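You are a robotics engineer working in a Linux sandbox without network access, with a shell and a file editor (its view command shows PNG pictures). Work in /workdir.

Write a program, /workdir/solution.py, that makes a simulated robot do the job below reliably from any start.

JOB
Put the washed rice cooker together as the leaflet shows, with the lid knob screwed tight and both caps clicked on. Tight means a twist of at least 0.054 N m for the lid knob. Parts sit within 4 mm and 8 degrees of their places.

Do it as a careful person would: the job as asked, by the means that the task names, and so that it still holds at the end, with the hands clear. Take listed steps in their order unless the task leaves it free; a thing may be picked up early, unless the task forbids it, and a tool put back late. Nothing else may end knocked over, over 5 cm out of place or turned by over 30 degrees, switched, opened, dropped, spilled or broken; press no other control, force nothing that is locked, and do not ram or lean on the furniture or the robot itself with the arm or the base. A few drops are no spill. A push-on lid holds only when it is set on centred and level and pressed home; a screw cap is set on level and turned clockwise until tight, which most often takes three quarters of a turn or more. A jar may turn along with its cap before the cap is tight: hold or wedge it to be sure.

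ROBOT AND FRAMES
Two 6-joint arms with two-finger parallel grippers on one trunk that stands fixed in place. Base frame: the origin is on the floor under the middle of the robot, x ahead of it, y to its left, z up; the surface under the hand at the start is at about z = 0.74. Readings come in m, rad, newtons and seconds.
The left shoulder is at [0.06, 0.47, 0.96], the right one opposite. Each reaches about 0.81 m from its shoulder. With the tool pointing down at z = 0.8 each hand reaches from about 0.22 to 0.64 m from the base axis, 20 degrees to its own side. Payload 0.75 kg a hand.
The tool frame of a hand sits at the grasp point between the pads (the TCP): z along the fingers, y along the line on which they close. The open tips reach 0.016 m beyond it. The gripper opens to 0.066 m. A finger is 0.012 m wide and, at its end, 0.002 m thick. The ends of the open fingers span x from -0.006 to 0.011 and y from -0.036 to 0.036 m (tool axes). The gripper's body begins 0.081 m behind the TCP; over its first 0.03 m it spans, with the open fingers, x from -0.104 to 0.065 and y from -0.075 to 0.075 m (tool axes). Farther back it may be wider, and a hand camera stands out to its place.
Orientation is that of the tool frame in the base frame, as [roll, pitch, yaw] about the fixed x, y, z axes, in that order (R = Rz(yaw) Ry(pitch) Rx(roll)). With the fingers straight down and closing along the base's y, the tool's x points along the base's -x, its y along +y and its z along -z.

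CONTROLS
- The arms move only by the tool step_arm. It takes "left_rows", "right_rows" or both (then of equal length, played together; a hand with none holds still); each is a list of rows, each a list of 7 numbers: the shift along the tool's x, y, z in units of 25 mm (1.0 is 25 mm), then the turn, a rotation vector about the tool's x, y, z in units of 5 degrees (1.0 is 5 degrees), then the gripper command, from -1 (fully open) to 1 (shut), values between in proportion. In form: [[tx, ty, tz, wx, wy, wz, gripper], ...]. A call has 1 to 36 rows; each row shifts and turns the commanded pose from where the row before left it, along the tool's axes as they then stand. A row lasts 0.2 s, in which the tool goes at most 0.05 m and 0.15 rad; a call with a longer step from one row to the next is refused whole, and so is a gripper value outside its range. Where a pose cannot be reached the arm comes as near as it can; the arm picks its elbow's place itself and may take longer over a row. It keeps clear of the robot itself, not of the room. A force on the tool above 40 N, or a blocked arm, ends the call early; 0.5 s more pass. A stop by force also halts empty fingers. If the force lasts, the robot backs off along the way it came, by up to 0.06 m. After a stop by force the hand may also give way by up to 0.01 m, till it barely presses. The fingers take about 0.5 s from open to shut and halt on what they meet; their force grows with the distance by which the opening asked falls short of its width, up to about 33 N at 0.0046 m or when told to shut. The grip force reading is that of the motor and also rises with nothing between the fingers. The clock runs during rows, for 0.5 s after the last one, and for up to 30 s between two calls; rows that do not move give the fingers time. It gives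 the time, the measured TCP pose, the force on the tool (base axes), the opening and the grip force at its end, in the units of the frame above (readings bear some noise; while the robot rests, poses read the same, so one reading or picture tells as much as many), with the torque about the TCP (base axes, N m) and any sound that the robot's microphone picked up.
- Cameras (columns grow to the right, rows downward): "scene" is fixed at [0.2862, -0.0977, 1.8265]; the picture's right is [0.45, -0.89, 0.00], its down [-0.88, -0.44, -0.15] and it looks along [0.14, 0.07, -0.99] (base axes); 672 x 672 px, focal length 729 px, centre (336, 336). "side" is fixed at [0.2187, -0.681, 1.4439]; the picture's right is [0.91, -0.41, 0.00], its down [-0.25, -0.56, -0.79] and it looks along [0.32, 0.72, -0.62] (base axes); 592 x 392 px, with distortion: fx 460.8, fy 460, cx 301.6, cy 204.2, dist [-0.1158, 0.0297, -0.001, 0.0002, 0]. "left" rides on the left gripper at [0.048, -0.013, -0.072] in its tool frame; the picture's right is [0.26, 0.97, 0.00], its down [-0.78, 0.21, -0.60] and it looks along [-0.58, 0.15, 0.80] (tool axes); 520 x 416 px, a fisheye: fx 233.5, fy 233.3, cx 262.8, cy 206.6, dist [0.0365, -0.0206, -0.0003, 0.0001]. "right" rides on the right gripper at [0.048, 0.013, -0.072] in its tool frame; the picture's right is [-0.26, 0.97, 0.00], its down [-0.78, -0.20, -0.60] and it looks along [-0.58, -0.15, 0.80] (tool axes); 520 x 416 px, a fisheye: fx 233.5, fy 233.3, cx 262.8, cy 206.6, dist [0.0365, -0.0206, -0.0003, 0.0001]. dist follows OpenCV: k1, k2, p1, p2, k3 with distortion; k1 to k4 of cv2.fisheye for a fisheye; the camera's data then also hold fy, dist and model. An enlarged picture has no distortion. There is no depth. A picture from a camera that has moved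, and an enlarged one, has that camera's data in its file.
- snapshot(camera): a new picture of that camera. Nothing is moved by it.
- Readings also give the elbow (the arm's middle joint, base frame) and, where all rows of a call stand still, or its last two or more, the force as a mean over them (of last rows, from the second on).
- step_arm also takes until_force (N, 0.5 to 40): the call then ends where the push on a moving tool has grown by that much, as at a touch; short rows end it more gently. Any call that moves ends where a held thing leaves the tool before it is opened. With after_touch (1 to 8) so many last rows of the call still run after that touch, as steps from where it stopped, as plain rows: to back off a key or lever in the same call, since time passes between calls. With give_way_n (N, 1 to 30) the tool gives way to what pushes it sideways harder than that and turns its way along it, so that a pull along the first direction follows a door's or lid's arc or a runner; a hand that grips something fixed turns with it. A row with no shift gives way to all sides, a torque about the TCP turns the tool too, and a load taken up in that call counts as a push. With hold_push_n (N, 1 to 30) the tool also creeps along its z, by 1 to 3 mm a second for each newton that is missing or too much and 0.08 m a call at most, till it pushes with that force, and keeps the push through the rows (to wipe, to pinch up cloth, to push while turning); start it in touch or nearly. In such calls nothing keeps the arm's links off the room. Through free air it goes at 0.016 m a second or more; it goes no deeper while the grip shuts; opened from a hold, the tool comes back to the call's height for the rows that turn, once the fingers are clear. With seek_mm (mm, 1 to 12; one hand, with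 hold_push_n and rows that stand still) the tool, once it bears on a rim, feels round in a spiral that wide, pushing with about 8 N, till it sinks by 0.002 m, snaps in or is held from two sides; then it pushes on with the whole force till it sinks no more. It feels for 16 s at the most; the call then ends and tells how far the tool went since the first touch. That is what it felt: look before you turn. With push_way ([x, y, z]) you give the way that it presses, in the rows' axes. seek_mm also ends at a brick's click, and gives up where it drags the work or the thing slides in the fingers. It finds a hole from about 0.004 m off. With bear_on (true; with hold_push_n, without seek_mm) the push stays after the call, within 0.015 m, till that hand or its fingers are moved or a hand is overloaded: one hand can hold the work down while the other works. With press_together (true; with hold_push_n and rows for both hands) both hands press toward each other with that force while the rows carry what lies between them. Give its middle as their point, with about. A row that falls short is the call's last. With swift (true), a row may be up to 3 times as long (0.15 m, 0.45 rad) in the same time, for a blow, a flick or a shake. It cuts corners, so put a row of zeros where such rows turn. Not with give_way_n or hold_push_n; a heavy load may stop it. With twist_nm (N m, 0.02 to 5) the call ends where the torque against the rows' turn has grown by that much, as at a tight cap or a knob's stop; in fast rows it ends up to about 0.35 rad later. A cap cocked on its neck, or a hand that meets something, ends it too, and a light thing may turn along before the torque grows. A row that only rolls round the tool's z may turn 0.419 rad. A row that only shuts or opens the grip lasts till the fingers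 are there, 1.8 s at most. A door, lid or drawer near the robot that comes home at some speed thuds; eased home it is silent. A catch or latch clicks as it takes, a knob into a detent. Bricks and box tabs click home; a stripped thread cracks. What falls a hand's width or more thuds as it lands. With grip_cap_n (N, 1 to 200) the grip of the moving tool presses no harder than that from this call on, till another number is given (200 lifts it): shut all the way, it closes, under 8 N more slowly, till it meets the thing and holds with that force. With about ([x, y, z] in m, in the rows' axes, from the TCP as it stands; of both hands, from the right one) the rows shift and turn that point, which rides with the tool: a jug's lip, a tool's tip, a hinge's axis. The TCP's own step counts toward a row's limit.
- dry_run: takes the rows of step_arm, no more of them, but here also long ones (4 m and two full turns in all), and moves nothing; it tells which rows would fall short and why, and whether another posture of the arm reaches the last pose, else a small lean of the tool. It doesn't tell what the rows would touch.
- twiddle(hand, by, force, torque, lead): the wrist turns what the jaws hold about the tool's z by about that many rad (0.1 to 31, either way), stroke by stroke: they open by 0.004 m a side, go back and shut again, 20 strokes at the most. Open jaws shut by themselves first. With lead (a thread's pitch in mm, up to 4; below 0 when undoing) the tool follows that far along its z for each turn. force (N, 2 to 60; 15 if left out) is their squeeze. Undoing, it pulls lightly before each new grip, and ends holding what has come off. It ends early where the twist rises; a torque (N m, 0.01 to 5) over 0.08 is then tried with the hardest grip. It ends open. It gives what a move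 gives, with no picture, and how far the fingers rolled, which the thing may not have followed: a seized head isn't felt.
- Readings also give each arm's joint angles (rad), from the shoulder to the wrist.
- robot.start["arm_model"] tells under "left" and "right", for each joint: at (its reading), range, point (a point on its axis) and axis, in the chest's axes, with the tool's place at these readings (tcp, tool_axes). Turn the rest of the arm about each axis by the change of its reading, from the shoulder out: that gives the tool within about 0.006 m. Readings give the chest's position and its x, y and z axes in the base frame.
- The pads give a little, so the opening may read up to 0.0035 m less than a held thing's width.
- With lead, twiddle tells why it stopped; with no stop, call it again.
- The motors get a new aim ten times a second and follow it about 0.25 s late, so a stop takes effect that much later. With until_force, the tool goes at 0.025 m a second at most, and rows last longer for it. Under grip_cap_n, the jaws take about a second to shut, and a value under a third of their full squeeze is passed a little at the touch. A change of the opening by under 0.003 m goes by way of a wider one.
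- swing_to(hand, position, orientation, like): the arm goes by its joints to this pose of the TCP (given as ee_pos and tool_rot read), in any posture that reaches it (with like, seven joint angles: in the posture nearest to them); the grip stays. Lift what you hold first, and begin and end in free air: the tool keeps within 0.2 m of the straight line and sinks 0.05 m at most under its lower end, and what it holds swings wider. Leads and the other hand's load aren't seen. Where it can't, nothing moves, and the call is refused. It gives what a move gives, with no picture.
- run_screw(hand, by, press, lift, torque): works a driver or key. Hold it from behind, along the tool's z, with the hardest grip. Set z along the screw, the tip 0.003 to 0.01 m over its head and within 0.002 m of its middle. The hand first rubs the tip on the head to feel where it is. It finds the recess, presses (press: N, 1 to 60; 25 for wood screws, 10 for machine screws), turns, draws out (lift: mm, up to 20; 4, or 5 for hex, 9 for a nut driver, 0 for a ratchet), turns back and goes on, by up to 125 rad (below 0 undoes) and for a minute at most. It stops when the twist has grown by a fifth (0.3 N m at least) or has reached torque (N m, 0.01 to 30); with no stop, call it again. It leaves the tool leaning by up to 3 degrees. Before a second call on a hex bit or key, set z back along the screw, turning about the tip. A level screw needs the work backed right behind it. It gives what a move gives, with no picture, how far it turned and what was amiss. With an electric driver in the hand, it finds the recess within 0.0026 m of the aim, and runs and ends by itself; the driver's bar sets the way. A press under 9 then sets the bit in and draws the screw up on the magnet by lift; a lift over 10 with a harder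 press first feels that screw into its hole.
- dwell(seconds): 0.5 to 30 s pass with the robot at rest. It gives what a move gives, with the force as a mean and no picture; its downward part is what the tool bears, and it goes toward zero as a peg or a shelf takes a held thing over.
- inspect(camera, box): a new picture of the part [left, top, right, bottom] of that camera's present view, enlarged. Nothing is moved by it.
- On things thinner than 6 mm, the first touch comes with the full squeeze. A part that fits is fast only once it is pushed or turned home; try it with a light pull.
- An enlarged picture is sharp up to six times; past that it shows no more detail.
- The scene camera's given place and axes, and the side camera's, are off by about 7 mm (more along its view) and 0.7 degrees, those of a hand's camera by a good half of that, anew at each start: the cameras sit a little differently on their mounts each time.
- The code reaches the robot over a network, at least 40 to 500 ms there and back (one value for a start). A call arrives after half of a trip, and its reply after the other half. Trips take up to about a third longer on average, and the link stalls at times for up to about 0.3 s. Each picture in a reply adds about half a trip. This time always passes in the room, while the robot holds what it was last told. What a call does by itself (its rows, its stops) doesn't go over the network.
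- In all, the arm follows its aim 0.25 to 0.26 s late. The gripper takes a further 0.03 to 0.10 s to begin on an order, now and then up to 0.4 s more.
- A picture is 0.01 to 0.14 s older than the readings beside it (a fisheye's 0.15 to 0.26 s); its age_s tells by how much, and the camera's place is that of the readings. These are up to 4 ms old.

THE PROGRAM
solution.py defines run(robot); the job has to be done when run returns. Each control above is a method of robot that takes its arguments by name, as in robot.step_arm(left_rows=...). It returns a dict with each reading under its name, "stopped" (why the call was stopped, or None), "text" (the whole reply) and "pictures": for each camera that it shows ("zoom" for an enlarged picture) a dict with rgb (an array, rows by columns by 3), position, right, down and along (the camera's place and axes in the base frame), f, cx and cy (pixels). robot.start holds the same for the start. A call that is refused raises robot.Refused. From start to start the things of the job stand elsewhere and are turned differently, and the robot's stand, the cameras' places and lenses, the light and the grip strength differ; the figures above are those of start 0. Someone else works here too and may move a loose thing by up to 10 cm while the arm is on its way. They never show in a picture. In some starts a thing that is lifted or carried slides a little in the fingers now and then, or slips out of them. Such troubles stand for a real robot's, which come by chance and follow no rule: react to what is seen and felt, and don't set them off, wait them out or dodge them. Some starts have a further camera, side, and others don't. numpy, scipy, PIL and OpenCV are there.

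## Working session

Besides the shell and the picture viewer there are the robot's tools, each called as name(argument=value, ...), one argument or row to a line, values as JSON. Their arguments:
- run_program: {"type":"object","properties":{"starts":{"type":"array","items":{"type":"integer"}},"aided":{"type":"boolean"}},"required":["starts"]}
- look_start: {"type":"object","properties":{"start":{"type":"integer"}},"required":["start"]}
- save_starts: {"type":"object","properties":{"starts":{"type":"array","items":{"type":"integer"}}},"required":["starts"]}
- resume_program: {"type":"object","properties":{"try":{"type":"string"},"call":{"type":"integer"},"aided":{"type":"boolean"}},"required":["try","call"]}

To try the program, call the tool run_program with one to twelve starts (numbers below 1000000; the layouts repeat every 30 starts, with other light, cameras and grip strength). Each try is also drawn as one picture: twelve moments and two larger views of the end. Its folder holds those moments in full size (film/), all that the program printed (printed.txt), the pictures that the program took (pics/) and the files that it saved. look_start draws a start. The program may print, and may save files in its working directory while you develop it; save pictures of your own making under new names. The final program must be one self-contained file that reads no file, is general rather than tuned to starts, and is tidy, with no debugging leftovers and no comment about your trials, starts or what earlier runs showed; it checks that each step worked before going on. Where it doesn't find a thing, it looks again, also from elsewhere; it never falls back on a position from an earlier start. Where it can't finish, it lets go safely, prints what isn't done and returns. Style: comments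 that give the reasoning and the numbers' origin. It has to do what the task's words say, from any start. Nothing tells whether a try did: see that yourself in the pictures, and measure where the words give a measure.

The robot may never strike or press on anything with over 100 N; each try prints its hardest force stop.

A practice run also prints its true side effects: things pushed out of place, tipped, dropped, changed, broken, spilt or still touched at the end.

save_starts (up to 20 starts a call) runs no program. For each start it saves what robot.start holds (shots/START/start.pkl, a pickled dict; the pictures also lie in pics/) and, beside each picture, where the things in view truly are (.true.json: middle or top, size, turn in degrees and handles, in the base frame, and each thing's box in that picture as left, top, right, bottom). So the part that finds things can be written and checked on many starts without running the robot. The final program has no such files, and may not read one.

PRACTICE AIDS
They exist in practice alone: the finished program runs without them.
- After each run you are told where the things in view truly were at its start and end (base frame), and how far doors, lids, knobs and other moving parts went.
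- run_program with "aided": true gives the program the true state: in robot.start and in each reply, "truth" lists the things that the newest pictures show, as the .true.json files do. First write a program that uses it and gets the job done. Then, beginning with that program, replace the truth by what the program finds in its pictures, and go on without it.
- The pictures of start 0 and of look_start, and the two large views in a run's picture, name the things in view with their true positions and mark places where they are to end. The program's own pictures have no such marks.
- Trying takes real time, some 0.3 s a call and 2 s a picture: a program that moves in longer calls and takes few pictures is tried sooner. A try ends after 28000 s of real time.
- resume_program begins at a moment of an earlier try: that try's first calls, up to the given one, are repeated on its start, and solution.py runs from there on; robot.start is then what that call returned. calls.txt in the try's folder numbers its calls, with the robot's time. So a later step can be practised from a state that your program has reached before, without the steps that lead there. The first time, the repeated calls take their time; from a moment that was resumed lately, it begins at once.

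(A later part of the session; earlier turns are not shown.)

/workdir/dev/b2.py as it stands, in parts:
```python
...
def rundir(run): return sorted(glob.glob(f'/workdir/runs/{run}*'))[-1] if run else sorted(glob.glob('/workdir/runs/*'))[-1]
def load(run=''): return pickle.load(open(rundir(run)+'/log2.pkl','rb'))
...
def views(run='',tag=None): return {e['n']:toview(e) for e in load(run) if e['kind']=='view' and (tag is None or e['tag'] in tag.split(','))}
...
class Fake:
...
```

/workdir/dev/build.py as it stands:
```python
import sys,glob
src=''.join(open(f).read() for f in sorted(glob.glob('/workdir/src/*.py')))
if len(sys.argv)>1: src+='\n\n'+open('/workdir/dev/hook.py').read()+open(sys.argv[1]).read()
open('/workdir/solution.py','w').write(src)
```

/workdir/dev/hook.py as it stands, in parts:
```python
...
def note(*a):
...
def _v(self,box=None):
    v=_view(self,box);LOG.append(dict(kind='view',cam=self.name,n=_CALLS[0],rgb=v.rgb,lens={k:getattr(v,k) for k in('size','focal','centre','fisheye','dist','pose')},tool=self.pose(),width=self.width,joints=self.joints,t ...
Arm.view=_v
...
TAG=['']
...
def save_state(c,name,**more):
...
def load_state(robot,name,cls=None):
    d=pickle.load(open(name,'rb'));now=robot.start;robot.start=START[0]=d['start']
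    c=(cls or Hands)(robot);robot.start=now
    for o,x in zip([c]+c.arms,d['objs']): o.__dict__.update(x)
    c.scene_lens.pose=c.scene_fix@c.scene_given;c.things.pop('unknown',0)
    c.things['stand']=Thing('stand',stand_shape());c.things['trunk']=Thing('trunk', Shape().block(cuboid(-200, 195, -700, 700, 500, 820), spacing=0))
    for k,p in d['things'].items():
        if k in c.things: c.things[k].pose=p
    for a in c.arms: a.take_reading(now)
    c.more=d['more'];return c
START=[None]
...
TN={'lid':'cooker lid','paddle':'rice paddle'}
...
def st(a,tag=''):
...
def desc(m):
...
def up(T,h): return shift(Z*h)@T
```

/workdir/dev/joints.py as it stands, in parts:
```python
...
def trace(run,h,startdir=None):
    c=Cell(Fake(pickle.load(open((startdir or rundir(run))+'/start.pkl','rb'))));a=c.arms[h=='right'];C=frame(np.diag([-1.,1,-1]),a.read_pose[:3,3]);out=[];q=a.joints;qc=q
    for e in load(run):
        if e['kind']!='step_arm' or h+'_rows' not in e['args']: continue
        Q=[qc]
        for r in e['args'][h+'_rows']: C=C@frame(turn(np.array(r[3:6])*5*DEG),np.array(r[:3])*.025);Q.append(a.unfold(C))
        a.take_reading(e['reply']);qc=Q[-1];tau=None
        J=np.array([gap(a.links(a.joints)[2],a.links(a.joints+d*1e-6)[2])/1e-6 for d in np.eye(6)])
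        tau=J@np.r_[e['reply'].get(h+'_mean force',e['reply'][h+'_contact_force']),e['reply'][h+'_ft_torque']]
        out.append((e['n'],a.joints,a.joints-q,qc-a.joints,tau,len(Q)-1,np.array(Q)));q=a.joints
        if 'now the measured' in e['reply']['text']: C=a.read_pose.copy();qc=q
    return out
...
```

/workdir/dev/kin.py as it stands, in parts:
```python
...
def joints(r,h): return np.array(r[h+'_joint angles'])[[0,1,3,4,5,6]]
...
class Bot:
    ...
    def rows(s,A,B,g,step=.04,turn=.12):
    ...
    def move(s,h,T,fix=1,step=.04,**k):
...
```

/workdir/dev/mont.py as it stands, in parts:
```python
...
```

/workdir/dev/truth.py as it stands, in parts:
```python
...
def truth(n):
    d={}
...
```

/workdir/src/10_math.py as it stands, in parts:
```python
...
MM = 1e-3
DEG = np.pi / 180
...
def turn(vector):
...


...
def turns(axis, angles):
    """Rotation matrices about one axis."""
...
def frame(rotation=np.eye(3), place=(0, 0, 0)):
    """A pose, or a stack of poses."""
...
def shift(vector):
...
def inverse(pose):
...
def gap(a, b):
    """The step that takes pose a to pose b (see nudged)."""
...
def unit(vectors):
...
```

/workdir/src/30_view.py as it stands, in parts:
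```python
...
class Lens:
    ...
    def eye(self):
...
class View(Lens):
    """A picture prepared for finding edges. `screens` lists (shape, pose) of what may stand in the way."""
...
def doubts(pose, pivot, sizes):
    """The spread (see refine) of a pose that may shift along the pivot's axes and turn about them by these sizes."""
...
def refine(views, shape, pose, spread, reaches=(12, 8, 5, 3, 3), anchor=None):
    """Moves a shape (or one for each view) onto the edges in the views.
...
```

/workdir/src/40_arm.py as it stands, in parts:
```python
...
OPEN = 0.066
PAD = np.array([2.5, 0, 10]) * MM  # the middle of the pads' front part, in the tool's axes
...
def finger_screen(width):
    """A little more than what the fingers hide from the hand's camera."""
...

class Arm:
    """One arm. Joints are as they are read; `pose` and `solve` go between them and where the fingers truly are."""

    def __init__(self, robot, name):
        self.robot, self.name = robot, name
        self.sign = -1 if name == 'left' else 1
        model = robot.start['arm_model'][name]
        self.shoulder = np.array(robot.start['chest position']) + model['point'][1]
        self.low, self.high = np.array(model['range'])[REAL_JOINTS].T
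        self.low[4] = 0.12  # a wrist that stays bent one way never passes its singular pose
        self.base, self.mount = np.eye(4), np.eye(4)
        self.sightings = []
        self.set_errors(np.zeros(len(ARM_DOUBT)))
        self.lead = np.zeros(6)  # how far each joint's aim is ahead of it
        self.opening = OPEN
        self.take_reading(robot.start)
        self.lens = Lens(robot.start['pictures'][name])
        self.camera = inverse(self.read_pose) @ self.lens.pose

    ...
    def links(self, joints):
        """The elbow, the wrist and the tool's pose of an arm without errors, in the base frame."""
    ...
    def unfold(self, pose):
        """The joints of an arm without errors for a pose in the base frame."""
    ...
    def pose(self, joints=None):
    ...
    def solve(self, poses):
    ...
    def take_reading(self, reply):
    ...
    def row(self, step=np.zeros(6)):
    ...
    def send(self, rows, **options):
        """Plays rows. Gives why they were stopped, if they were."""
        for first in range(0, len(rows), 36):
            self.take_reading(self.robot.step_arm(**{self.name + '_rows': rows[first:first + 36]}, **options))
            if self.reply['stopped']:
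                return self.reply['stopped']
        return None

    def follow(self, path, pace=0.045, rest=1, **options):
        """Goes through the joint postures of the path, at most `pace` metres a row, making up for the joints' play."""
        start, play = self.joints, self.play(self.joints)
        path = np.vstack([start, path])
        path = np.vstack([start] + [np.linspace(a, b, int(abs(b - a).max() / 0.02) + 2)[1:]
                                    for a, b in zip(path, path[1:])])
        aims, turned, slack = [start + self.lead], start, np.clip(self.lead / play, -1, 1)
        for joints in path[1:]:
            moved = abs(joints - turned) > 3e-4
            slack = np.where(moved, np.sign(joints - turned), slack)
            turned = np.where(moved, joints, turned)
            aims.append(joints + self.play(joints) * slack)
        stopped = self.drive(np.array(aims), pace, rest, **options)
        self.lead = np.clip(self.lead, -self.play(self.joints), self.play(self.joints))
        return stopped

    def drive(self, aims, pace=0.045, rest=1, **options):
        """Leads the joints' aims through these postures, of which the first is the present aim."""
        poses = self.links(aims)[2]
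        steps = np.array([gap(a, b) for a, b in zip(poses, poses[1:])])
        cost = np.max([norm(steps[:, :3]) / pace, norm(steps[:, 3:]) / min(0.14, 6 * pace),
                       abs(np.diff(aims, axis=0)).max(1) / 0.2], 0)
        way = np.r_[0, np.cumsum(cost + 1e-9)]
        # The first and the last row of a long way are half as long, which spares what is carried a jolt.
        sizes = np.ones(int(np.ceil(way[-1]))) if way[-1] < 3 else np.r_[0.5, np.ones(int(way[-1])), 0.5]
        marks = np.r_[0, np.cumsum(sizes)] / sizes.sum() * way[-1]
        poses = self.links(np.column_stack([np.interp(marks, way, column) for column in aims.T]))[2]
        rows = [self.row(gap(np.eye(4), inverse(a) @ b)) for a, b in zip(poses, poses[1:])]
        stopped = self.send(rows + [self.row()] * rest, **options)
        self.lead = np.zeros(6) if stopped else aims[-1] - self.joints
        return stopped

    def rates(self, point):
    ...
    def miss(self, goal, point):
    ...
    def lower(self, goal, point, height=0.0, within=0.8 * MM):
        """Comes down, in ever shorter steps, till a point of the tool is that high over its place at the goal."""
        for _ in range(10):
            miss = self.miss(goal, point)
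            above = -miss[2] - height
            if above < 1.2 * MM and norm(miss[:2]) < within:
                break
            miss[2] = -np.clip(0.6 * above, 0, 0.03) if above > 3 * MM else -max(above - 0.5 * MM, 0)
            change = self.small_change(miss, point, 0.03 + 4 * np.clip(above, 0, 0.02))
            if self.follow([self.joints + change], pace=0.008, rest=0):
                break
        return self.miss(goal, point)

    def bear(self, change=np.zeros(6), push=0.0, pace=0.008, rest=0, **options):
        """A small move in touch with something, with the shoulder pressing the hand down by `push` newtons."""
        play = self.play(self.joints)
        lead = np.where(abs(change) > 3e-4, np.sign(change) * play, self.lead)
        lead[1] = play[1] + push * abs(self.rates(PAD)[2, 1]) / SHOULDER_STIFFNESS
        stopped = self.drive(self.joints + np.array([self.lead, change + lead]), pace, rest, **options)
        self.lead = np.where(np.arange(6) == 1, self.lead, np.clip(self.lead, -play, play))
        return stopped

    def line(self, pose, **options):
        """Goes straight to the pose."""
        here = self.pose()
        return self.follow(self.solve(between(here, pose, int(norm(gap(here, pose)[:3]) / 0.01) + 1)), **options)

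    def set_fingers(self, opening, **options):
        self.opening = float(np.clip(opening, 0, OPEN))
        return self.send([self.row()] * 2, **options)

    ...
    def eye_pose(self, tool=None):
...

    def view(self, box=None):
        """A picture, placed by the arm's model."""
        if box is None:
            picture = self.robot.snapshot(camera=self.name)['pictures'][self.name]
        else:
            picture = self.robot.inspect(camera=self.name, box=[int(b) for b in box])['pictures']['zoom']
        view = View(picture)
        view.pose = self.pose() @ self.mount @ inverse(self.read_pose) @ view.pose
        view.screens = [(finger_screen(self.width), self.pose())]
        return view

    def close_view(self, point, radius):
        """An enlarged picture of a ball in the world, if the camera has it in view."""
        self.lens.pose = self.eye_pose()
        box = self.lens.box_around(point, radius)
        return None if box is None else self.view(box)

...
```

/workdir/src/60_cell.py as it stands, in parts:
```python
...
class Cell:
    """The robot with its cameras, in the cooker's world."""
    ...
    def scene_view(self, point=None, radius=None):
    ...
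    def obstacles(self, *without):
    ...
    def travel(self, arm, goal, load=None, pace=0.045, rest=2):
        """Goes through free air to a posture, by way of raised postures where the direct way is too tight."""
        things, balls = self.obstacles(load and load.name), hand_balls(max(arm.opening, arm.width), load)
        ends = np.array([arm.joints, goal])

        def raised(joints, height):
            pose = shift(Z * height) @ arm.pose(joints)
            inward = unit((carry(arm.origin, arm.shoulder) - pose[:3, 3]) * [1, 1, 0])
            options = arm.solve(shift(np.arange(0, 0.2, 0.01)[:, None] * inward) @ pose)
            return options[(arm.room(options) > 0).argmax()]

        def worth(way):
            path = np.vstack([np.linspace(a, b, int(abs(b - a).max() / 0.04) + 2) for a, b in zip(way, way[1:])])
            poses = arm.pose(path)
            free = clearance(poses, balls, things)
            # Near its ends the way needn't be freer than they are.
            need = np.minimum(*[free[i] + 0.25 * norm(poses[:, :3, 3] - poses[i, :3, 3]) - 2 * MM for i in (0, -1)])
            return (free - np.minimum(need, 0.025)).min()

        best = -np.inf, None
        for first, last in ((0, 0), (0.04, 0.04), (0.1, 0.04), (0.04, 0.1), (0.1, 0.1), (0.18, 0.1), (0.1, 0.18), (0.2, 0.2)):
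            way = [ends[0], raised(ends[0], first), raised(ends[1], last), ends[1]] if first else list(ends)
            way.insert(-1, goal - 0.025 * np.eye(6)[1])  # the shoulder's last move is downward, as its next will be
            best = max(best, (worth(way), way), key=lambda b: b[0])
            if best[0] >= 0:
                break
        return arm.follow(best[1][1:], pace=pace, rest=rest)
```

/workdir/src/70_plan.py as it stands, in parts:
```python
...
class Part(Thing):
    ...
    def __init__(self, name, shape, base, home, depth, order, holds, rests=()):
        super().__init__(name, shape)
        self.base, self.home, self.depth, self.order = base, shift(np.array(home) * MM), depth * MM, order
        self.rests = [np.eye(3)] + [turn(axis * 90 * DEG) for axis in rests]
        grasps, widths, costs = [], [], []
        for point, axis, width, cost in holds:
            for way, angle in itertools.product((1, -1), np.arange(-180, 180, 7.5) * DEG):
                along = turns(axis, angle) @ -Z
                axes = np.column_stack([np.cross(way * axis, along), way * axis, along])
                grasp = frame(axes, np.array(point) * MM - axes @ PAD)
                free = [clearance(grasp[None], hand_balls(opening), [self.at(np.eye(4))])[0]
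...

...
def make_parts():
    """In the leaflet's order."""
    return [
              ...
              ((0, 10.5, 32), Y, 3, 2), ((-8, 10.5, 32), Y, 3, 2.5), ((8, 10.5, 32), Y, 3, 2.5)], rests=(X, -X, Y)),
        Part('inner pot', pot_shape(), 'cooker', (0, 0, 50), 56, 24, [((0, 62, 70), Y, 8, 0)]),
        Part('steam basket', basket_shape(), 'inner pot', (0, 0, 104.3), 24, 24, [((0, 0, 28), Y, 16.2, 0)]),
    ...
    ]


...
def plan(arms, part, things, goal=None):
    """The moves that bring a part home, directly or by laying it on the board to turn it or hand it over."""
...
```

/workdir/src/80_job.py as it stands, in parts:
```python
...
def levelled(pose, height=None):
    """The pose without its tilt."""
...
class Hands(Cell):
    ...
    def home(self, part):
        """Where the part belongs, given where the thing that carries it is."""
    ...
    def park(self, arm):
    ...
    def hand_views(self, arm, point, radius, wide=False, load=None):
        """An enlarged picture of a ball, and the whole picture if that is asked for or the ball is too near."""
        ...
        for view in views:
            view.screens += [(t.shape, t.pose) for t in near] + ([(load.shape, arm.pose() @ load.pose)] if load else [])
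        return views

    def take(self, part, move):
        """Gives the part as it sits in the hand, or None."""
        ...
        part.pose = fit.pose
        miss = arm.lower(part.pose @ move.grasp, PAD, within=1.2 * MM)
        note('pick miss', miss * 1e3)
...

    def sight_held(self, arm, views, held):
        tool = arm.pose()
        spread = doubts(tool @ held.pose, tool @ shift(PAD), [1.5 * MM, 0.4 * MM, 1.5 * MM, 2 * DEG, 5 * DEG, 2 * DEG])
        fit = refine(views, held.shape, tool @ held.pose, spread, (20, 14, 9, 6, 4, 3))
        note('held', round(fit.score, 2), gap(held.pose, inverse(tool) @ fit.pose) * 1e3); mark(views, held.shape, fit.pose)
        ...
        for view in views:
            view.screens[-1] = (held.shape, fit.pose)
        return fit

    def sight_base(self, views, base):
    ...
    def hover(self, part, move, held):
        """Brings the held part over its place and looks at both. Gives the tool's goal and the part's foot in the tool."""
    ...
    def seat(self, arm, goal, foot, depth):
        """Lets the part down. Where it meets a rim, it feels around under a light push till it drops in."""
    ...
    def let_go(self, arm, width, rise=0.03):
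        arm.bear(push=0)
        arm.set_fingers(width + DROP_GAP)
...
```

```bash
cd /workdir && python3 - <<'E'
s=open('src/40_arm.py').read()
s=s.replace('''class Arm:
''','''class Trouble(Exception):
    """A step went wrong in a way that calls for letting go and a fresh look."""


class Arm:
''')
s=s.replace('''        """Plays rows. Gives why they were stopped, if they were."""
        for first in range(0, len(rows), 36):
            self.take_reading(self.robot.step_arm(**{self.name + '_rows': rows[first:first + 36]}, **options))
            if self.reply['stopped']:
                return self.reply['stopped']
        return None
''','''        for first in range(0, len(rows), 36):
            self.take_reading(self.robot.step_arm(**{self.name + '_rows': rows[first:first + 36]}, **options))
            self.heard += ' '.join(line for line in self.reply['text'].splitlines() if line.startswith('heard'))
            if self.reply['stopped']:
                self.lead = np.zeros(6)
                raise Trouble(self.reply['stopped'])
''')
s=s.replace("        self.opening = OPEN\n","        self.opening, self.heard = OPEN, ''\n")
s=s.replace('''        stopped = self.drive(np.array(aims), pace, rest, **options)
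        self.lead = np.clip(self.lead, -self.play(self.joints), self.play(self.joints))
        return stopped
''','''        self.drive(np.array(aims), pace, rest, **options)
        play = self.play(self.joints)
        self.lead = np.clip(self.lead, -play, play)
        # A shoulder that has just moved is at the end of its play, however wide that is here.
        if np.ptp(np.r_[path[:-1, 1], self.joints[1]]) > 3e-3 and abs(self.joints[1] - path[-1, 1]) < 0.015:
            self.lead[1] = play[1] * slack[1]
''')
s=s.replace('''        stopped = self.send(rows + [self.row()] * rest, **options)
        self.lead = np.zeros(6) if stopped else aims[-1] - self.joints
        return stopped
''','''        self.send(rows + [self.row()] * rest, **options)
        self.lead = aims[-1] - self.joints
''')
s=s.replace('''            if self.follow([self.joints + change], pace=0.008, rest=0):
                break
''','''            self.follow([self.joints + change], pace=0.008, rest=0)
''')
s=s.replace('''        stopped = self.drive(self.joints + np.array([self.lead, change + lead]), pace, rest, **options)
        self.lead = np.where(np.arange(6) == 1, self.lead, np.clip(self.lead, -play, play))
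        return stopped
''','''        self.drive(self.joints + np.array([self.lead, change + lead]), pace, rest, **options)
        self.lead = np.where(np.arange(6) == 1, self.lead, np.clip(self.lead, -play, play))
''')
s=s.replace("        return self.follow(self.solve(between","        self.follow(self.solve(between").replace("        return self.send([self.row()] * 2, **options)","        self.send([self.row()] * 2, **options)")
a=s.index("    def view(self");b=s.index("    def close_view")
s=s[:a]+'''    def view(self, box=None):
        """A picture, placed by the arm's model."""
        if box is None:
            reply = self.robot.snapshot(camera=self.name)
        else:
            reply = self.robot.inspect(camera=self.name, box=[int(b) for b in box])
        before = self.joints
        self.take_reading(reply)  # the joints creep while the aims stand
        self.lead += before - self.joints
        view = View(reply['pictures'][self.name if box is None else 'zoom'])
        view.tool = self.pose()
        view.pose = view.tool @ self.mount @ inverse(self.read_pose) @ view.pose
        view.screens = [(finger_screen(self.width), view.tool)]
        return view

'''+s[b:]
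open('src/40_arm.py','w').write(s)

s=open('src/70_plan.py').read()
s=s.replace("                along = turns(axis, angle) @ -Z\n","                along = turns(axis, angle) @ unit(axis * axis[2] - Z)\n")
s=s.replace("[((0, 62, 70), Y, 8, 0)]","[((0, 61, 68), turn(-12 * DEG * X) @ Y, 7, 0)]")
open('src/70_plan.py','w').write(s)

s=open('src/60_cell.py').read()
s=s.replace("        return arm.follow(best","        arm.follow(best")
open('src/60_cell.py','w').write(s)

s=open('src/80_job.py').read()
s=s.replace("[(load.shape, arm.pose() @ load.pose)]","[(load.shape, view.tool @ load.pose)]")
s=s.replace('''        tool = arm.pose()
        spread = doubts(tool @ held.pose''','''        view = views[-1] if held.radius > 0.05 else views[0]
        tool = view.tool
        spread = doubts(tool @ held.pose''')
s=s.replace("fit = refine(views, held.shape, tool @ held.pose, spread, (20, 14, 9, 6, 4, 3))","fit = refine([view], held.shape, tool @ held.pose, spread, (20, 14, 9, 6, 4, 3))")
s=s.replace("view.screens[-1] = (held.shape, fit.pose)","view.screens[-1] = (held.shape, view.tool @ held.pose)")
s=s.replace("miss = arm.lower(part.pose @ move.grasp, PAD, within=1.2 * MM)","miss = arm.lower(part.pose @ move.grasp, PAD, 1 * MM, within=1.2 * MM)")
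s=s.replace("arm.bear(push=0)","arm.bear(push=-2)")
open('src/80_job.py','w').write(s)
s=open('dev/hook.py').read()
s=s.replace("    c.more=d['more'];return c","    for a in c.arms: a.heard=''\n    c.more=d['more'];return c")
open('dev/hook.py','w').write(s)
E
cat > exp/e9.py <<'E'
def one(c,i,last=True):
    part=c.parts[i]
    for k in range(3):
        m=plan(c.arms,part,c.obstacles(part.name),c.home(part))[0]
        a=m.arm;note('=====',part.name,desc(m))
        try:
            held=c.take(part,m);goal,foot=c.hover(part,m,held)
        except Trouble as e:
            note('TROUBLE',e);a.set_fingers(OPEN);a.line(up(a.pose(),.04));c.park(a);c.scene_view()
            t=c.robot.truth[TN.get(part.name,part.name)];note(t);ck=np.array([.516,.104,.75])
            part.pose=frame(turns(Z,(t['yaw']+90)*DEG),np.array(t['centre'])-ck-part.middle);continue
        break
    ok=c.seat(a,goal,foot,part.depth);note('seat',ok)
    if not last: return a,m,held,goal,foot
    for f in (4,7,10,13) if 'cap' in part.name else (3,):
        a.bear(push=f,rest=2);note('push',f,a.miss(goal,foot)*1e3);st(a)
        if 'snap' in a.reply['text']: break
    part.pose=levelled(a.pose()@held.pose,part.home[2,3])
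    c.let_go(a,m.width);TAG[0]='after'
    V=c.hand_views(a,part.centre,part.radius+.02);f=c.sight_base(V,part);part.pose=levelled(f.pose,part.home[2,3])
    note('off',gap(c.home(part),f.pose)*1e3)
    if part.order>2: part.pose=shift(part.pose[:3,3])
    save_state(c,f's{i+1}.pkl')
def experiment(robot):
    c=load_state(robot,'../020_start6/s2.pkl')
    for i in (2,3,4): one(c,i)
    a,m,held,goal,foot=one(c,5,False)
    for f in (3,6):
        a.bear(push=f,rest=2);note('push',f,a.miss(goal,foot)*1e3);st(a)
    save_state(c,'knob.pkl',arm=a.name,held=held.pose,goal=goal)
E
python3 dev/build.py exp/e9.py; python3 -c "
exec(open('/workdir/dev/b2.py').read())
print([(p.name,p.grasps.shape[:2]) for p in make_parts()])"
```

```text
[('switch cap', (288, 2)), ('drip cup', (436, 2)), ('inner pot', (24, 24)), ('steam basket', (32, 24)), ('lid', (333, 1)), ('lid knob', (96, 24)), ('vent cap', (96, 24)), ('paddle holder', (216, 1)), ('paddle', (100, 2))]
```

resume_program(
  try="020_start6",
  call=101,
  aided=true,
)

```text
start 6: the program ran to its end; ended at 167 s after 2 calls; force stops 0; side effects: none; picture: runs/021_start6/film.png
truly, at the start (base frame, m): inner pot middle [0.536, 0.329, 0.789], turned -90.0 degrees; steam basket middle [0.324, 0.322, 0.768], turned -76.0 degrees; cooker lid middle [0.506, -0.135, 0.769], turned 16.0 degrees; drip cup middle [0.352, 0.147, 0.769], turned 101.0 degrees; paddle holder middle [0.298, -0.108, 0.771], turned 116.0 degrees; rice paddle middle [0.356, -0.172, 0.824], turned -90.0 degrees; lid knob middle [0.36, 0.007, 0.761], turned 96.0 degrees; vent cap middle [0.343, 0.213, 0.757], turned 143.0 degrees; switch cap middle [0.375, -0.113, 0.757], turned 72.0 degrees; tamari flask middle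 [0.316, -0.305, 0.756], turned -87.0 degrees; mirin flask middle [0.391, -0.305, 0.756], turned -94.0 degrees; rice cooker middle [0.501, 0.115, 0.802], turned -90.0 degrees; walnut board middle [0.451, 0.104, 0.761], turned -90.0 degrees; starch packet middle [0.471, -0.303, 0.758], turned -85.0 degrees; sesame tin middle [0.556, -0.26, 0.759], turned -82.0 degrees; ginger tin middle [0.561, -0.34, 0.76], turned -102.0 degrees
truly, at the end (base frame, m): inner pot middle [0.536, 0.329, 0.789], turned -90.0 degrees; steam basket middle [0.324, 0.322, 0.768], turned -76.0 degrees; cooker lid middle [0.506, -0.135, 0.769], turned 16.0 degrees; drip cup middle [0.516, 0.205, 0.819], turned 90.0 degrees; paddle holder middle [0.298, -0.109, 0.771], turned 116.0 degrees; rice paddle middle [0.356, -0.172, 0.824], turned -90.0 degrees; lid knob middle [0.36, 0.007, 0.761], turned 96.0 degrees; vent cap middle [0.343, 0.213, 0.757], turned 143.0 degrees; switch cap middle [0.42, 0.103, 0.801], turned 91.0 degrees; yellow shaker middle [0.661, 0.389, 0.766], turned -90.0 degrees; white cruet middle [0.666, 0.319, 0.778], turned -50.0 degrees; green teacup middle [0.674, 0.239, 0.773], turned -90.0 degrees; blue napkin middle [0.594, 0.554, 0.761], its own corners [[0.541, 0.668, 0.741], [0.585, 0.564, 0.741], [0.635, 0.458, 0.741], [0.639, 0.61, 0.742]], 21% lying open; dinner tray middle [0.394, 0.584, 0.749], turned -90.0 degrees; rice cooker middle [0.502, 0.115, 0.802], turned -89.0 degrees; brown carton left bottom flap middle [0.336, -0.475, 0.748], turned to 0.0 degrees (shut 90.0, open 0.0)
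truly, parts that move: brown carton left bottom flap turns from 90 (shut) to 0 (open) degrees: 0 at the start, 0 to 0 on the way, 0 at the end; brown carton front bottom flap turns from 90 (shut) to 0 (open) degrees: 0 at the start, 0 to 0 on the way, 0 at the end; brown carton left wall turns from 90 (shut) to 0 (open) degrees: 2 at the start, 2 to 2 on the way, 2 at the end
```

```bash
cd /workdir && cut -c1-150 $(ls -d runs/* | tail -1)/notes.txt
```

```text
[0 107s] ===== inner pot Lw7:12@-120>12@-89
[2 112s] Traceback (most recent call last):
  File "solution.py", line 1384, in run
    try: experiment(robot)
         ~~~~~~~~~~^^^^^^^
  File "solution.py", line 1437, in experiment
    for i in (2,3,4): one(c,i)
                      ~~~^^^^^
  File "solution.py", line 1418, in one
    held=c.take(part,m);goal,foot=c.hover(part,m,held)
  File "solution.py", line 1256, in take
    views = self.hand_views(arm, part.centre, part.radius + 0.012)
  File "solution.py", line 1240, in hand_views
    views = [view for view in (arm.close_view(point, radius), wide and arm.view()) if view]
                               ~~~~~~~~~~~~~~^^^^^^^^^^^^^^^
  File "solution.py", line 742, in close_view
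    return None if box is None else self.view(box)
                                    ~~~~~~~~~^^^^^
  File "solution.py", line 1339, in _v
    v=_view(self,box);LOG.append(dict(kind='view',cam=self.name,n=_CALLS[0],rgb=v.rgb,lens={k:getattr(v,k) for k in('size','focal','centre','fisheye',
  File "solution.py", line 730, in view
    self.take_reading(reply)  # the joints creep while the aims stand
    ~~~~~~~~~~~~~~~~~^^^^^^^
  File "solution.py", line 612, in take_reading
    rotation = Rotation.from_euler('xyz', reply[self.name + '_tool_rot']).as_matrix()
                                          ~~~~~^^^^^^^^^^^^^^^^^^^^^^^^^
KeyError: 'left_tool_rot'

[2 112s] end
```

```bash
cd /workdir && python3 - <<'E'
s=open('src/40_arm.py').read()
a=s.index("        before = self.joints\n");b=s.index("        view.screens = [(finger_screen")
s=s[:a]+'''        view = View(reply['pictures'][self.name if box is None else 'zoom'])
        view.pose = self.pose() @ self.mount @ inverse(self.read_pose) @ view.pose
        view.tool = shift(view.eye - self.eye_pose()[:3, 3]) @ self.pose()  # the joints creep after a reading
'''+s[b:]
open('src/40_arm.py','w').write(s)
s=open('dev/hook.py').read()
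s=s.replace("tool=self.pose(),width","tool=v.tool,creep=v.tool[:3,3]-self.pose()[:3,3],width")
open('dev/hook.py','w').write(s)
E
python3 dev/build.py exp/e9.py
```

```text
(no output)
```

resume_program(
  try="020_start6",
  call=101,
  aided=true,
)

```text
start 6: the program ran to its end; ended at 312 s after 111 calls; force stops 0; side effects: rc knob is still touched; picture: runs/022_start6/film.png
truly, at the start (base frame, m): inner pot middle [0.536, 0.329, 0.789], turned -90.0 degrees; steam basket middle [0.324, 0.322, 0.768], turned -76.0 degrees; cooker lid middle [0.506, -0.135, 0.769], turned 16.0 degrees; drip cup middle [0.352, 0.147, 0.769], turned 101.0 degrees; paddle holder middle [0.298, -0.108, 0.771], turned 116.0 degrees; rice paddle middle [0.356, -0.172, 0.824], turned -90.0 degrees; lid knob middle [0.36, 0.007, 0.761], turned 96.0 degrees; vent cap middle [0.343, 0.213, 0.757], turned 143.0 degrees; switch cap middle [0.375, -0.113, 0.757], turned 72.0 degrees; tamari flask middle [0.316, -0.305, 0.756], turned -87.0 degrees; mirin flask middle [0.391, -0.305, 0.756], turned -94.0 degrees; rice cooker middle [0.501, 0.115, 0.802], turned -90.0 degrees; walnut board middle [0.451, 0.104, 0.761], turned -90.0 degrees; starch packet middle [0.471, -0.303, 0.758], turned -85.0 degrees; sesame tin middle [0.556, -0.26, 0.759], turned -82.0 degrees; ginger tin middle [0.561, -0.34, 0.76], turned -102.0 degrees
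truly, at the end (base frame, m): inner pot middle [0.519, 0.102, 0.834], turned -59.0 degrees; steam basket middle [0.518, 0.103, 0.867], turned -147.0 degrees; cooker lid middle [0.518, 0.102, 0.889], turned -91.0 degrees; drip cup middle [0.516, 0.205, 0.819], turned 90.0 degrees; paddle holder middle [0.298, -0.109, 0.771], turned 116.0 degrees; rice paddle middle [0.357, -0.172, 0.824], turned -90.0 degrees; lid knob middle [0.518, 0.102, 0.911], turned 119.0 degrees; vent cap middle [0.343, 0.213, 0.757], turned 143.0 degrees; switch cap middle [0.42, 0.103, 0.801], turned 91.0 degrees; rice cooker middle [0.502, 0.115, 0.802], turned -89.0 degrees; walnut board middle [0.451, 0.104, 0.761], turned -90.0 degrees; green teacup middle [0.674, 0.239, 0.773], turned -90.0 degrees; white cruet middle [0.666, 0.319, 0.778], turned -50.0 degrees; brown carton left bottom flap middle [0.336, -0.475, 0.748], turned to 0.0 degrees (shut 90.0, open 0.0); brown carton front bottom flap middle [0.332, -0.505, 0.742], turned to 0.0 degrees (shut 90.0, open 0.0); brown carton left wall middle [0.416, -0.475, 0.748], turned to 2.0 degrees (shut 90.0, open 0.0)
truly, parts that move: brown carton left bottom flap turns from 90 (shut) to 0 (open) degrees: 0 at the start, 0 to 0 on the way, 0 at the end; brown carton front bottom flap turns from 90 (shut) to 0 (open) degrees: 0 at the start, 0 to 0 on the way, 0 at the end; brown carton left wall turns from 90 (shut) to 0 (open) degrees: 2 at the start, 2 to 2 on the way, 2 at the end
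```

```bash
cd /workdir && cut -c1-150 $(ls -d runs/* | tail -1)/notes.txt;python3 -c "
exec(open('/workdir/dev/b2.py').read())
print([(e['creep']*1e3).round(1).tolist() for e in load() if 'creep' in e][:8])"
```

```text
[0 3s] ===== inner pot Lw7:12@-120>12@-89
[2 7s] look inner pot 0.57 [-0.5 -0.1 -0.2 -2.6  0.8  0. ]
[6 10s] pick miss [ 0.5  0.6  0.  -0.5 -4.8  3.5]
[7 12s] shut pad [ 49.9 276.9  67.4] w 5.1 gf 33 F [-3.2  1.2  3.1] M [-6. 12. -6.]
[8 15s] lifted pad [ 46.2 278.   92.6] w 5.1 gf 33 F [-0.5  0.3 -6. ] M [  1. -26.   1.]
[12 22s] held 0.54 [ -1.2   0.8   0.8 -10.6  -6.6  -8.7]
[12 22s] base cooker 0.4 [ 0.5  0.2 -0.1  0.9  0.4  2.7]
[22 32s] hover [ -0.7   1.5 -55.9  -7.4  -6.1   3.3]
[22 32s]   feel [ -0.7   1.5 -55.9] lead [ 0.1 22.2 -1.7  1.8  0.3 -3.6] Fz -1.0
[23 33s]   feel [  0.9   0.6 -52.1] lead [-2.2 20.9  2.9  1.9  1.7 -4. ] Fz -2.2
[23 33s]   down [  0.9   0.6 -52.1] lead [-2.2 20.9  2.9  1.9  1.7 -4. ] Fz -2.2
[24 34s]   down [ -2.2   0.9 -46.7] lead [-2.2 19.8  5.   3.2 -5.  -4. ] Fz 1.5
[25 35s]   down [  0.   -0.8 -35. ] lead [-2.2 23.7 -5.   4.5  5.  -3.9] Fz 0.1
[26 37s]   down [  2.    0.3 -25. ] lead [-0.6 25.3 -5.  -3.8  5.  -3. ] Fz -1.1
[27 38s]   down [  1.   -0.2 -15.9] lead [-1.1 21.6 -3.2 -4.5 -5.  -3.2] Fz -2.5
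[28 39s]   down [ -1.2   0.8 -10.6] lead [-0.7 29.5 -5.  -4.5  0.8  4. ] Fz 2.3
[29 42s]   down [-0.4 -0.3 -1.2] lead [ 0.4 21.4 -4.7 -4.5  3.3  4. ] Fz -2.0
[30 43s]   down [-0.9 -0.6 -0.8] lead [ 2.2 25.7 -4.4 -3.   3.7  3.4] Fz 1.2
[30 43s] seat True
[31 46s] push 3 [ -0.4  -0.7   3.1 -28.4 -43.5   8.7]
[31 46s]  pad [  4.7  59.6 116.4] w 5.1 gf 33 F [-7.1  4.3 -0.3] M [ -5. -20.   1.]
[33 49s] open pad [  5.3  58.6 115.8] w 13.0 gf 0 F [-3.5  2.3 -0. ] M [-13. -16.   2.]
[35 52s] base inner pot 0.54 [ 0.6 -0.8 -3.4 16.6  0.6 -0. ]
[35 52s] off [  1.1  -0.2  -3.4  16.4  -3.7 515.4]
[35 52s] SAVED s3.pkl after call 35
[35 52s] ===== steam basket Lw16:7@29>7@-45
[37 55s] look steam basket 0.57 [-0.2 -0.8 -0.   1.8 -1.3 -0. ]
[42 59s] pick miss [ 1.1  0.2 -0.8  3.7 -4.3 -0.7]
[43 61s] shut pad [-193.5  217.    28.6] w 14.7 gf 33 F [-1.6  0.7  1.7] M [-17. -13.  -5.]
[44 63s] lifted pad [-196.2  218.7   57.1] w 14.7 gf 34 F [-0.6  0.5 -5.6] M [-11. -18.  -4.]
[49 73s] held 0.47 [ 0.3 -1.   0.9 13.7  5.9  4.1]
[49 73s] base inner pot 0.0 [0. 0. 0. 0. 0. 0.]
[51 75s] hover [ -0.4   0.3 -25.5 -18.6 -19.5   0.5]
[51 75s]   feel [ -0.4   0.3 -25.5] lead [ 1.4 -6.5 -5.  -1.2  5.   3.8] Fz -1.5
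[52 77s]   feel [  2.3  -1.6 -10. ] lead [ 0.6  2.6 -0.6 -0.1 -0.5  4. ] Fz 0.9
[52 77s]   down [  2.3  -1.6 -10. ] lead [ 0.6  2.6 -0.6 -0.1 -0.5  4. ] Fz 0.9
[53 80s]   down [ 1.9 -0.8  6.2] lead [-0.7 12.2  4.2  1.9 -5.   2.6] Fz 10.8
[53 80s] seat True
[54 86s] push 3 [  1.2  -0.4   6.3 -41.7 -43.3   0.7]
[54 86s]  pad [  2.2   0.2 127.5] w 14.9 gf 33 F [-1.6  2.1 17.4] M [10. 38. -2.]
[56 92s] open pad [  1.1   1.1 117.1] w 21.9 gf 0 F [-0.6  0.4  3.7] M [10. 14.  1.]
[59 96s] base steam basket 0.4 [ 1.8 -1.2 -5.3 -0.9  5.5 -0. ]
[59 96s] off [    0.5    -0.9    -5.3    -3.7     4.5 -1048.4]
[59 96s] SAVED s4.pkl after call 59
[59 96s] ===== lid Rw5:60@121>60@14
[63 104s] look lid 0.44 [-0.1  1.1 -0.2  3.   0.1 -7.4]
[65 106s] pick miss [ 0.7  0.6 -0.4  1.1 -7.  -6.3]
[66 109s] shut pad [ -10.4 -238.5   34.8] w 4.8 gf 33 F [1.9 0.1 2.8] M [-10.  -4.  13.]
[67 111s] lifted pad [ -16.1 -242.7   42.4] w 4.8 gf 33 F [13.6  4.6 -6.7] M [  1.  -9. -14.]
[71 120s] held 0.37 [ 1.2 -1.1  0.3  2.9 11.6 -2.8]
[71 120s] base steam basket 0.21 [-0.1 -0.  -0.8  0.4 -3.5 -0. ]
[75 124s] hover [ 0.   0.4 -6.8  7.3 -2.  14.4]
[75 124s]   feel [ 0.   0.4 -6.8] lead [-0.1 24.6  5.   1.1 -5.   4. ] Fz -1.5
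[76 125s]   feel [ 0.   0.8 -1.2] lead [-0.2 19.5  5.  -1.9 -5.   4. ] Fz 0.0
[76 125s]   down [ 0.   0.8 -1.2] lead [-0.2 19.5  5.  -1.9 -5.   4. ] Fz 0.0
[77 126s]   down [ 0.9 -0.   2.8] lead [-0.2 26.4  2.  -4.5 -3.   4. ] Fz -1.0
[77 126s] seat True
[78 128s] push 3 [ 0.  -0.6  5.7 19.6 -1.8  7.1]
[78 128s]  pad [  2.3   1.  155. ] w 4.8 gf 33 F [-0.6 -0.5  3.2] M [ -6.  13. -11.]
[80 134s] open pad [  2.7   0.5 153.8] w 10.8 gf 0 F [2.9 5.5 2.8] M [-2.  3. -6.]
[83 138s] base lid 0.14 [-1.7 -0.8 -3.  -3.3  4.7 -5. ]
[83 138s] off [ -1.8  -0.3  -3.   -3.3   4.7 -12. ]
[83 138s] SAVED s5.pkl after call 83
[83 138s] ===== lid knob Lw32:15@-54>15@-30
[86 143s] look lid knob 0.42 [ 1.1 -0.7  0.2  1.9  2.2 -0. ]
[89 146s] pick miss [-0.3 -0.2  5.9 -5.1  6.1  5.9]
[90 148s] shut pad [-157.1  -99.5    7. ] w 30.9 gf 33 F [-2.8  3.   6.5] M [ 9. 18. -8.]
[91 150s] lifted pad [-156.   -97.7   34.8] w 30.9 gf 33 F [ 1.  -1.8 -4.6] M [-16. -13.  -1.]
[96 156s] held 0.55 [ 0.4 -0.8 -1.1 -1.3 40.3  1.4]
[96 156s] base lid 0.31 [-1.1  0.5 -5.2 -0.3  0.5 -0.1]
[103 163s] hover [ -0.3   0.4 -10.6 -24.7 -32.8   0. ]
[103 163s]   feel [ -0.3   0.4 -10.6] lead [-2.2 18.1 -3.7 -0.2  4.9  3.3] Fz -1.4
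[104 164s]   feel [ 0.7 -0.5 -4.9] lead [-1.5 17.9  1.6 -2.3 -3.   0.5] Fz -1.6
[104 164s]   down [ 0.7 -0.5 -4.9] lead [-1.5 17.9  1.6 -2.3 -3.   0.5] Fz -1.6
[105 166s]   down [-1.3  0.6 -3. ] lead [-0.9 23.2  5.  -2.6 -5.  -3.2] Fz 9.6
[106 168s]   down [-1.6  0.6 -2.9] lead [ 2.2 30.8  2.8 -4.5  2.7  4. ] Fz 14.7
[107 169s]   down [-1.6  0.7 -2.9] lead [ 2.2 27.1  5.  -4.5 -4.   4. ] Fz 13.8
[108 171s]   down [-1.6  0.7 -2.8] lead [ 1.8 28.9  5.  -0.9  0.3  0.7] Fz 14.8
[109 173s] seat True
[110 175s] push 3 [ -1.8   0.8  -2.8 -18.4 -14.   -1.7]
[110 175s]  pad [  2.9  -1.4 155.7] w 30.7 gf 33 F [ 6.2 -3.8 15.7] M [22. 21.  3.]
[111 177s] push 6 [ -1.9   0.9  -2.7 -17.2 -12.4  -1.7]
[111 177s]  pad [  3.   -1.5 155.6] w 30.7 gf 32 F [ 5.3 -2.8 16.7] M [26. 27.  5.]
[111 177s] SAVED knob.pkl after call 111
[111 177s] end
[[0.4, 0.4, -0.3], [0.2, -0.2, -0.6], [0.3, -0.3, -0.6], [0.0, 0.5, 0.2], [-0.4, -0.5, -0.3], [0.8, 0.3, -1.5], [0.8, 0.3, -1.7], [0.5, -0.0, 0.2]]
```

```bash
cd /workdir && cat > dev/tr.py <<'E'
exec(open('/workdir/dev/joints.py').read().split("if __name__")[0])
# tr.py RUN hand from to [dir with start.pkl]
I=lambda x:' '.join('%5.0f'%v for v in x)
for n,q,dq,o,tau,k,Q in trace(sys.argv[1],sys.argv[2],rundir(sys.argv[5]) if len(sys.argv)>5 else None):
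    if int(sys.argv[3])<=n<=int(sys.argv[4]): print('%3d %2d q2 %.2f'%(n,k,q[2]),'|',I((Q[-1]-Q[0])*1e3),'|',I(dq*1e3),'|',I(o*1e3))
E
python3 - <<'E'
s=open('/workdir/dev/joints.py').read()
s=s.replace("    for e in load(run):\n","    L=load(run)\n    if startdir: L=[e for e in pickle.load(open(startdir+'/log2.pkl','rb')) if e['n']<=int(sys.argv[6])];L=[dict(e,n=-1) for e in L]+load(run)\n    for e in L:\n")
open('/workdir/dev/joints.py','w').write(s)
E
python3 dev/tr.py 022 left 1 58 020 101
```

```text
  1 12 q2 1.10 |  -443    45    11   222    54   551 |  -439     1    -3   221    61   553 |    -3     3    16    -1   -22    -4
  3  5 q2 1.14 |     0    27    31   -15   -55   -14 |    -2    26    36    -5   -57   -11 |    -1     5    11   -10   -19    -7
  4  2 q2 1.14 |     3    17    -1    -9   -19     0 |     0    14     3   -14   -20    -4 |     2     7     7    -5   -18    -3
  5  1 q2 1.15 |     2     8    -0     9    -8     3 |     1     8     1     5    -6    -1 |     3     7     5    -1   -20     1
  6  1 q2 1.15 |     1     3    -0     1    -4     2 |     2     6     0     1    -3     0 |     1     5     5    -1   -21     3
  7  2 q2 1.14 |     0     0     0     0     0     0 |     0     1    -1     0    -0     3 |     1     4     6    -1   -21    -1
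  8  7 q2 1.13 |     1   -87   -27   -12    77    14 |     0   -38   -16    -7    65    13 |     1   -45    -5    -7   -10     1
  9 16 q2 0.95 |   425   -57  -157   -19    51   985 |   426  -102  -175   -30    60   991 |     0     0    14     4   -18    -6
 10  1 q2 0.95 |    -7    16    -5    19     0    -5 |    -7    21    -0    22     1    -6 |    -1    -6     9     2   -19    -5
 13  2 q2 0.98 |    -6     1    33    14   -38   -19 |    -3     4    27     8   -38   -13 |    -4    -8    14     8   -19   -11
 14  1 q2 0.98 |    -2     1    -0     2     5    -7 |    -3     1     0     7     6   -11 |    -3    -8    14     3   -20    -7
 15  1 q2 0.98 |    -3     2    -0     0   -10    -0 |    -4    -0     1     1    -6    -8 |    -1    -6    13     2   -24     1
 16  1 q2 0.98 |     6     1    -0    -8     0     5 |     3    -1     4    -5   -11     1 |     2    -4     9    -1   -13     5
 17  1 q2 0.99 |     2     0    -0    -0     9     8 |     0     1     3    -1     1    10 |     4    -5     7     0    -6     2
 18  1 q2 0.99 |     2     0    -1    -0     5     0 |     3     0     1    -0     6     4 |     3    -5     5     0    -7    -2
 19  1 q2 0.99 |    -0     2    -3    -3    -0    -4 |    -0    -0     1    -0     4    -4 |     3    -2     2    -2   -11    -2
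 20  1 q2 0.98 |    -0     5    -8    -1    -0     0 |     0     3    -7    -0     4    -0 |     3    -1    -0    -3   -15    -2
 21  1 q2 0.98 |     0     0    -0    -1    -6     0 |     1     4    -5    -6     2     2 |     2    -4     5     2   -23    -4
 22  1 q2 0.98 |    -0     1    -0     7    -4    -1 |     0    -1     1     6   -10    -1 |     2    -3     3     3   -18    -3
 23  1 q2 0.97 |    -4     7    -0     0    10    -2 |    -0     9    -5    -0     8     2 |    -2    -4     7     3   -16    -7
 24  2 q2 0.98 |    -1     7    23     0   -33    -7 |    -1     7     6    -1   -19    -5 |    -3    -4    24     5   -30    -9
 25  2 q2 1.02 |    -1     6    24     5   -20    -7 |    -1     1    36     1   -31    -7 |    -3     1    13     9   -19    -9
 26  2 q2 1.02 |    -0    21   -10     3     0    -4 |    -2    19     2    11    -6    -5 |    -1     3     1     1   -13    -8
 27  2 q2 1.02 |     0    13    -1    -5   -23    -9 |     0    17    -2    -4   -10    -9 |    -2    -0     2     0   -26    -8
 28  2 q2 1.02 |     0    18    -2    -1   -11    -4 |    -0     9     2     0   -17   -13 |    -1     8    -2    -1   -20     1
 29  1 q2 1.02 |     0     9    -2    -0     0     7 |    -1    17    -1     1    -2     3 |    -0     1    -2    -1   -17     5
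 30  1 q2 1.02 |     3     5    -0    -1     0     4 |     0     1    -0    -2    -0     5 |     3     5    -2     0   -16     4
 31  3 q2 1.01 |     0     4    -0     0     0     0 |     1    10    -6    -1     3     5 |     2    -0     3     1   -20    -1
 32  1 q2 1.01 |    -0    -2     0    -0    -0    -0 |     0     0    -0    -0     0     0 |     2    -3     4     1   -20    -1
 33  2 q2 1.02 |     0     0     0     0     0     0 |     0    -2     6     2   -12    -0 |     1    -1    -2    -0    -8    -1
 34  6 q2 0.95 |    -0   -66   -61    -7    83    22 |     0   -24   -68    -7    92    27 |     1   -42     5    -0   -17    -6
 36 12 q2 2.30 |    70  -584  1360  -394  -741   755 |    65  -651  1357  -378  -735   726 |     5    25     8   -16   -24    23
 38  5 q2 2.33 |     6    77    20   -24   -70    36 |    11    78    24   -29   -76    52 |     0    25     4   -10   -18     8
 39  2 q2 2.33 |    -5    37    -1   -16   -39     1 |    -4    38    -1   -10   -32    -2 |    -0    24     4   -16   -25    11
 40  1 q2 2.33 |    -0    14     3    -8   -17    17 |     1    14     1    -8   -18     7 |    -2    23     6   -16   -24    21
 41  1 q2 2.33 |    -1     5     2    -0    -7     7 |     0     4     5   -16   -11    26 |    -3    24     3    -0   -19     3
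 42  1 q2 2.33 |     0     2    -0    10    -0   -10 |    -2     4     0    22    -1   -23 |    -1    22     3   -13   -19    15
 43  2 q2 2.33 |     0     0     0     0     0     0 |    -0     0     0     2    -0    -2 |    -1    22     3   -14   -18    17
 44  6 q2 2.33 |     0  -122   -21    46   110   -51 |    -1   -93    -9    36   106   -43 |     0    -7    -9    -5   -15    10
 45 18 q2 0.61 |    86   738 -1686   209   905 -1364 |    84   737 -1711   204   916 -1352 |     2    -6    16     0   -26    -3
 46  1 q2 0.61 |     0     0     6    -0    -9    -1 |     0     1    -1    -0    -1     0 |     2    -7    22     0   -34    -5
 47  1 q2 0.62 |     0     0     6     0    -8    -1 |     1     0     9    -1   -22    -2 |     2    -7    19     1   -20    -4
 50  1 q2 0.65 |     4     1    17   -22   -16    17 |     2     2    26   -15   -21     9 |     4    -7    11    -6   -15     3
 51  1 q2 0.65 |     2    -0     0    -0     6     1 |     3    -1     3    -2     2     1 |     3    -7     7    -4   -11     4
 52  3 q2 0.65 |    -0    39    -3     0     3     1 |     1    29    -5    -1     7     0 |     2     4     9    -3   -15     4
 53  3 q2 0.67 |    -0    25    28    -0   -40     0 |     1    14    27    -2   -36     1 |     1    15    10    -1   -19     3
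 54  4 q2 0.67 |    -0    20    -2     0     1    -0 |     0     0     0    -0    -3     0 |     0    35     8    -0   -14     3
 55  1 q2 0.66 |     0   -13     1    -0    -1     0 |     0     6   -11    -1    10     0 |     0    16    21     0   -25     3
 56  2 q2 0.68 |     0     0     0     0     0     0 |    -0     8    19     1   -17    -1 |     1     8     1    -1    -8     3
 57  8 q2 0.57 |     0    12  -112     0   111    -0 |    -1    19  -112    -0   114    -1 |     1     1     0    -1   -10     4
```

```bash
cd /workdir && cat > t1.py <<'E'
exec(open('/workdir/dev/joints.py').read().split("if __name__")[0])
D=[];keys=[]
for run,upto in (('020',101),('013',45),('018',999),('012',45),('011',45),('010',45)):
  for h in ('left','right'):
    try: tr=trace(run,h)
    except Exception as e: print(run,e);continue
    a=Cell(Fake(pickle.load(open(rundir(run)+'/start.pkl','rb')))).arms[h=='right'];keys.append((run,h))
    for n,q,dq,o,tau,k,Q in tr:
        if n>upto or (run=='020' and 61<n<78): continue
        # direction of each aim's last long run
        s=np.zeros(6)
        for j in range(6):
            x=Q[::-1,j]-Q[-1,j];i=np.flatnonzero(abs(x)>(.06 if j==1 else .025))
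            if len(i) and (np.diff(x[:i[0]+1])*np.sign(x[i[0]])>-1e-3).all(): s[j]=-np.sign(x[i[0]])
        if s.any(): D.append((len(keys)-1,a,q,a.links(Q[-1])[2],s))
print(len(D))
def feats(a,q):
    e,w,T=a.links(q);r=unit((w-a.shoulder)*[1,1,0]);t=T[:3,3]
    ax=[(a.links(q+1e-6*np.eye(6)[j])[2][2,3]-T[2,3])/1e-6 for j in range(6)]
    return (e-a.shoulder)@r,(w-a.shoulder)@r,(t-a.shoulder)@r,-np.array(ax)
F=[feats(a,q) for _,a,q,_,_ in D]
def model(p,f,s):
    xe,xw,xt,lev=f
    g1=p[0]*xe+p[1]*xw+p[2]*xt;g2=p[3]*(xw-xe)+p[4]*(xt-xe)
    sag=np.array([0,g1,g2,p[5]*lev[3],p[6]*lev[4],0])
    play=np.array([p[7],p[8]+p[9]*abs(g1),p[10]+p[11]*abs(g2),p[12],p[13],p[14]])
    return -sag+play*s+np.r_[0,p[15],p[16],0,p[17],0]
def res(x,full=False):
    R=[]
    for (k,a,q,C,s),f in zip(D,F):
        o=a.unfold(shift(x[18:21]*MM)@C)-q
        R.append((o*1e3-model(x,f,s))*(s!=0))
    return np.array(R) if full else np.r_[np.ravel(R),x[15:21]*.3]
x=least_squares(res,np.r_[np.ones(15)*5,np.zeros(6)],loss='soft_l1',f_scale=3).x
print(x[:7],x[7:15].round(2).tolist(),x[15:]);R=res(x,1)
for j in range(6): r=R[:,j][R[:,j]!=0];print(j,len(r),np.percentile(r,[5,25,50,75,95]))
for k in range(len(keys)): print(keys[k],np.array([np.median(R[[d[0]==k for d in D],j][R[[d[0]==k for d in D],j]!=0]) for j in range(6)]))
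E
python3 t1.py 2>&1 | grep -v Warn
```

```text
  return _methods._mean(a, axis=axis, dtype=dtype,
  ret = ret.dtype.type(ret / rcount)
103
[17.  42.2  0.6 71.2 -1.5 -3.9 13. ] [1.52, 6.23, 0.6, -10.1, 0.86, 3.14, 4.07, 2.72] [ 7.6 13.8 -1.1  0.5  0.2  4.3]
0 77 [-6.4 -2.6 -0.6  1.   7.5]
1 79 [-8.  -3.4  0.1  2.5  9. ]
2 88 [-8.8 -4.5  0.1  4.1 10.6]
3 59 [-8.5 -4.3 -1.3  2.1  7.9]
4 101 [-6.5 -3.4  0.7  3.1  6.9]
5 84 [-7.3 -3.3  0.3  4.2 11.3]
('020', 'left') [ 0.3  0.3  0.8 -2.2  1.1  1.8]
('020', 'right') [ 0.9 -6.4  9.3 -0.7 -3.   5.6]
('013', 'left') [-1.2 -4.6  6.2 -2.9 -2.4  1.2]
('013', 'right') [-3.8  1.3 -5.2  3.8  0.8 -5.3]
('018', 'left') [ 0.1 -2.2 -2.9 -2.1  2.7 -0.8]
('018', 'right') [-0.1  0.2 -1.4 -0.1  0.1  1.6]
('012', 'left') [ 6.  -0.5 -4.4  nan  3.1  2.9]
('012', 'right') [17.7 -5.2  0.   nan  3.5 20. ]
('011', 'left') [-0.2 -1.4  3.3 -5.  -1.1 -0.5]
('011', 'right') [-2.5  2.2 -7.8 -3.2 -1.6  0.5]
('010', 'left') [-1.6  1.8  0.9 -4.1 -2.5  0.3]
('010', 'right') [-3.6  5.9 -5.3  2.5 -3.5 -5.7]
```

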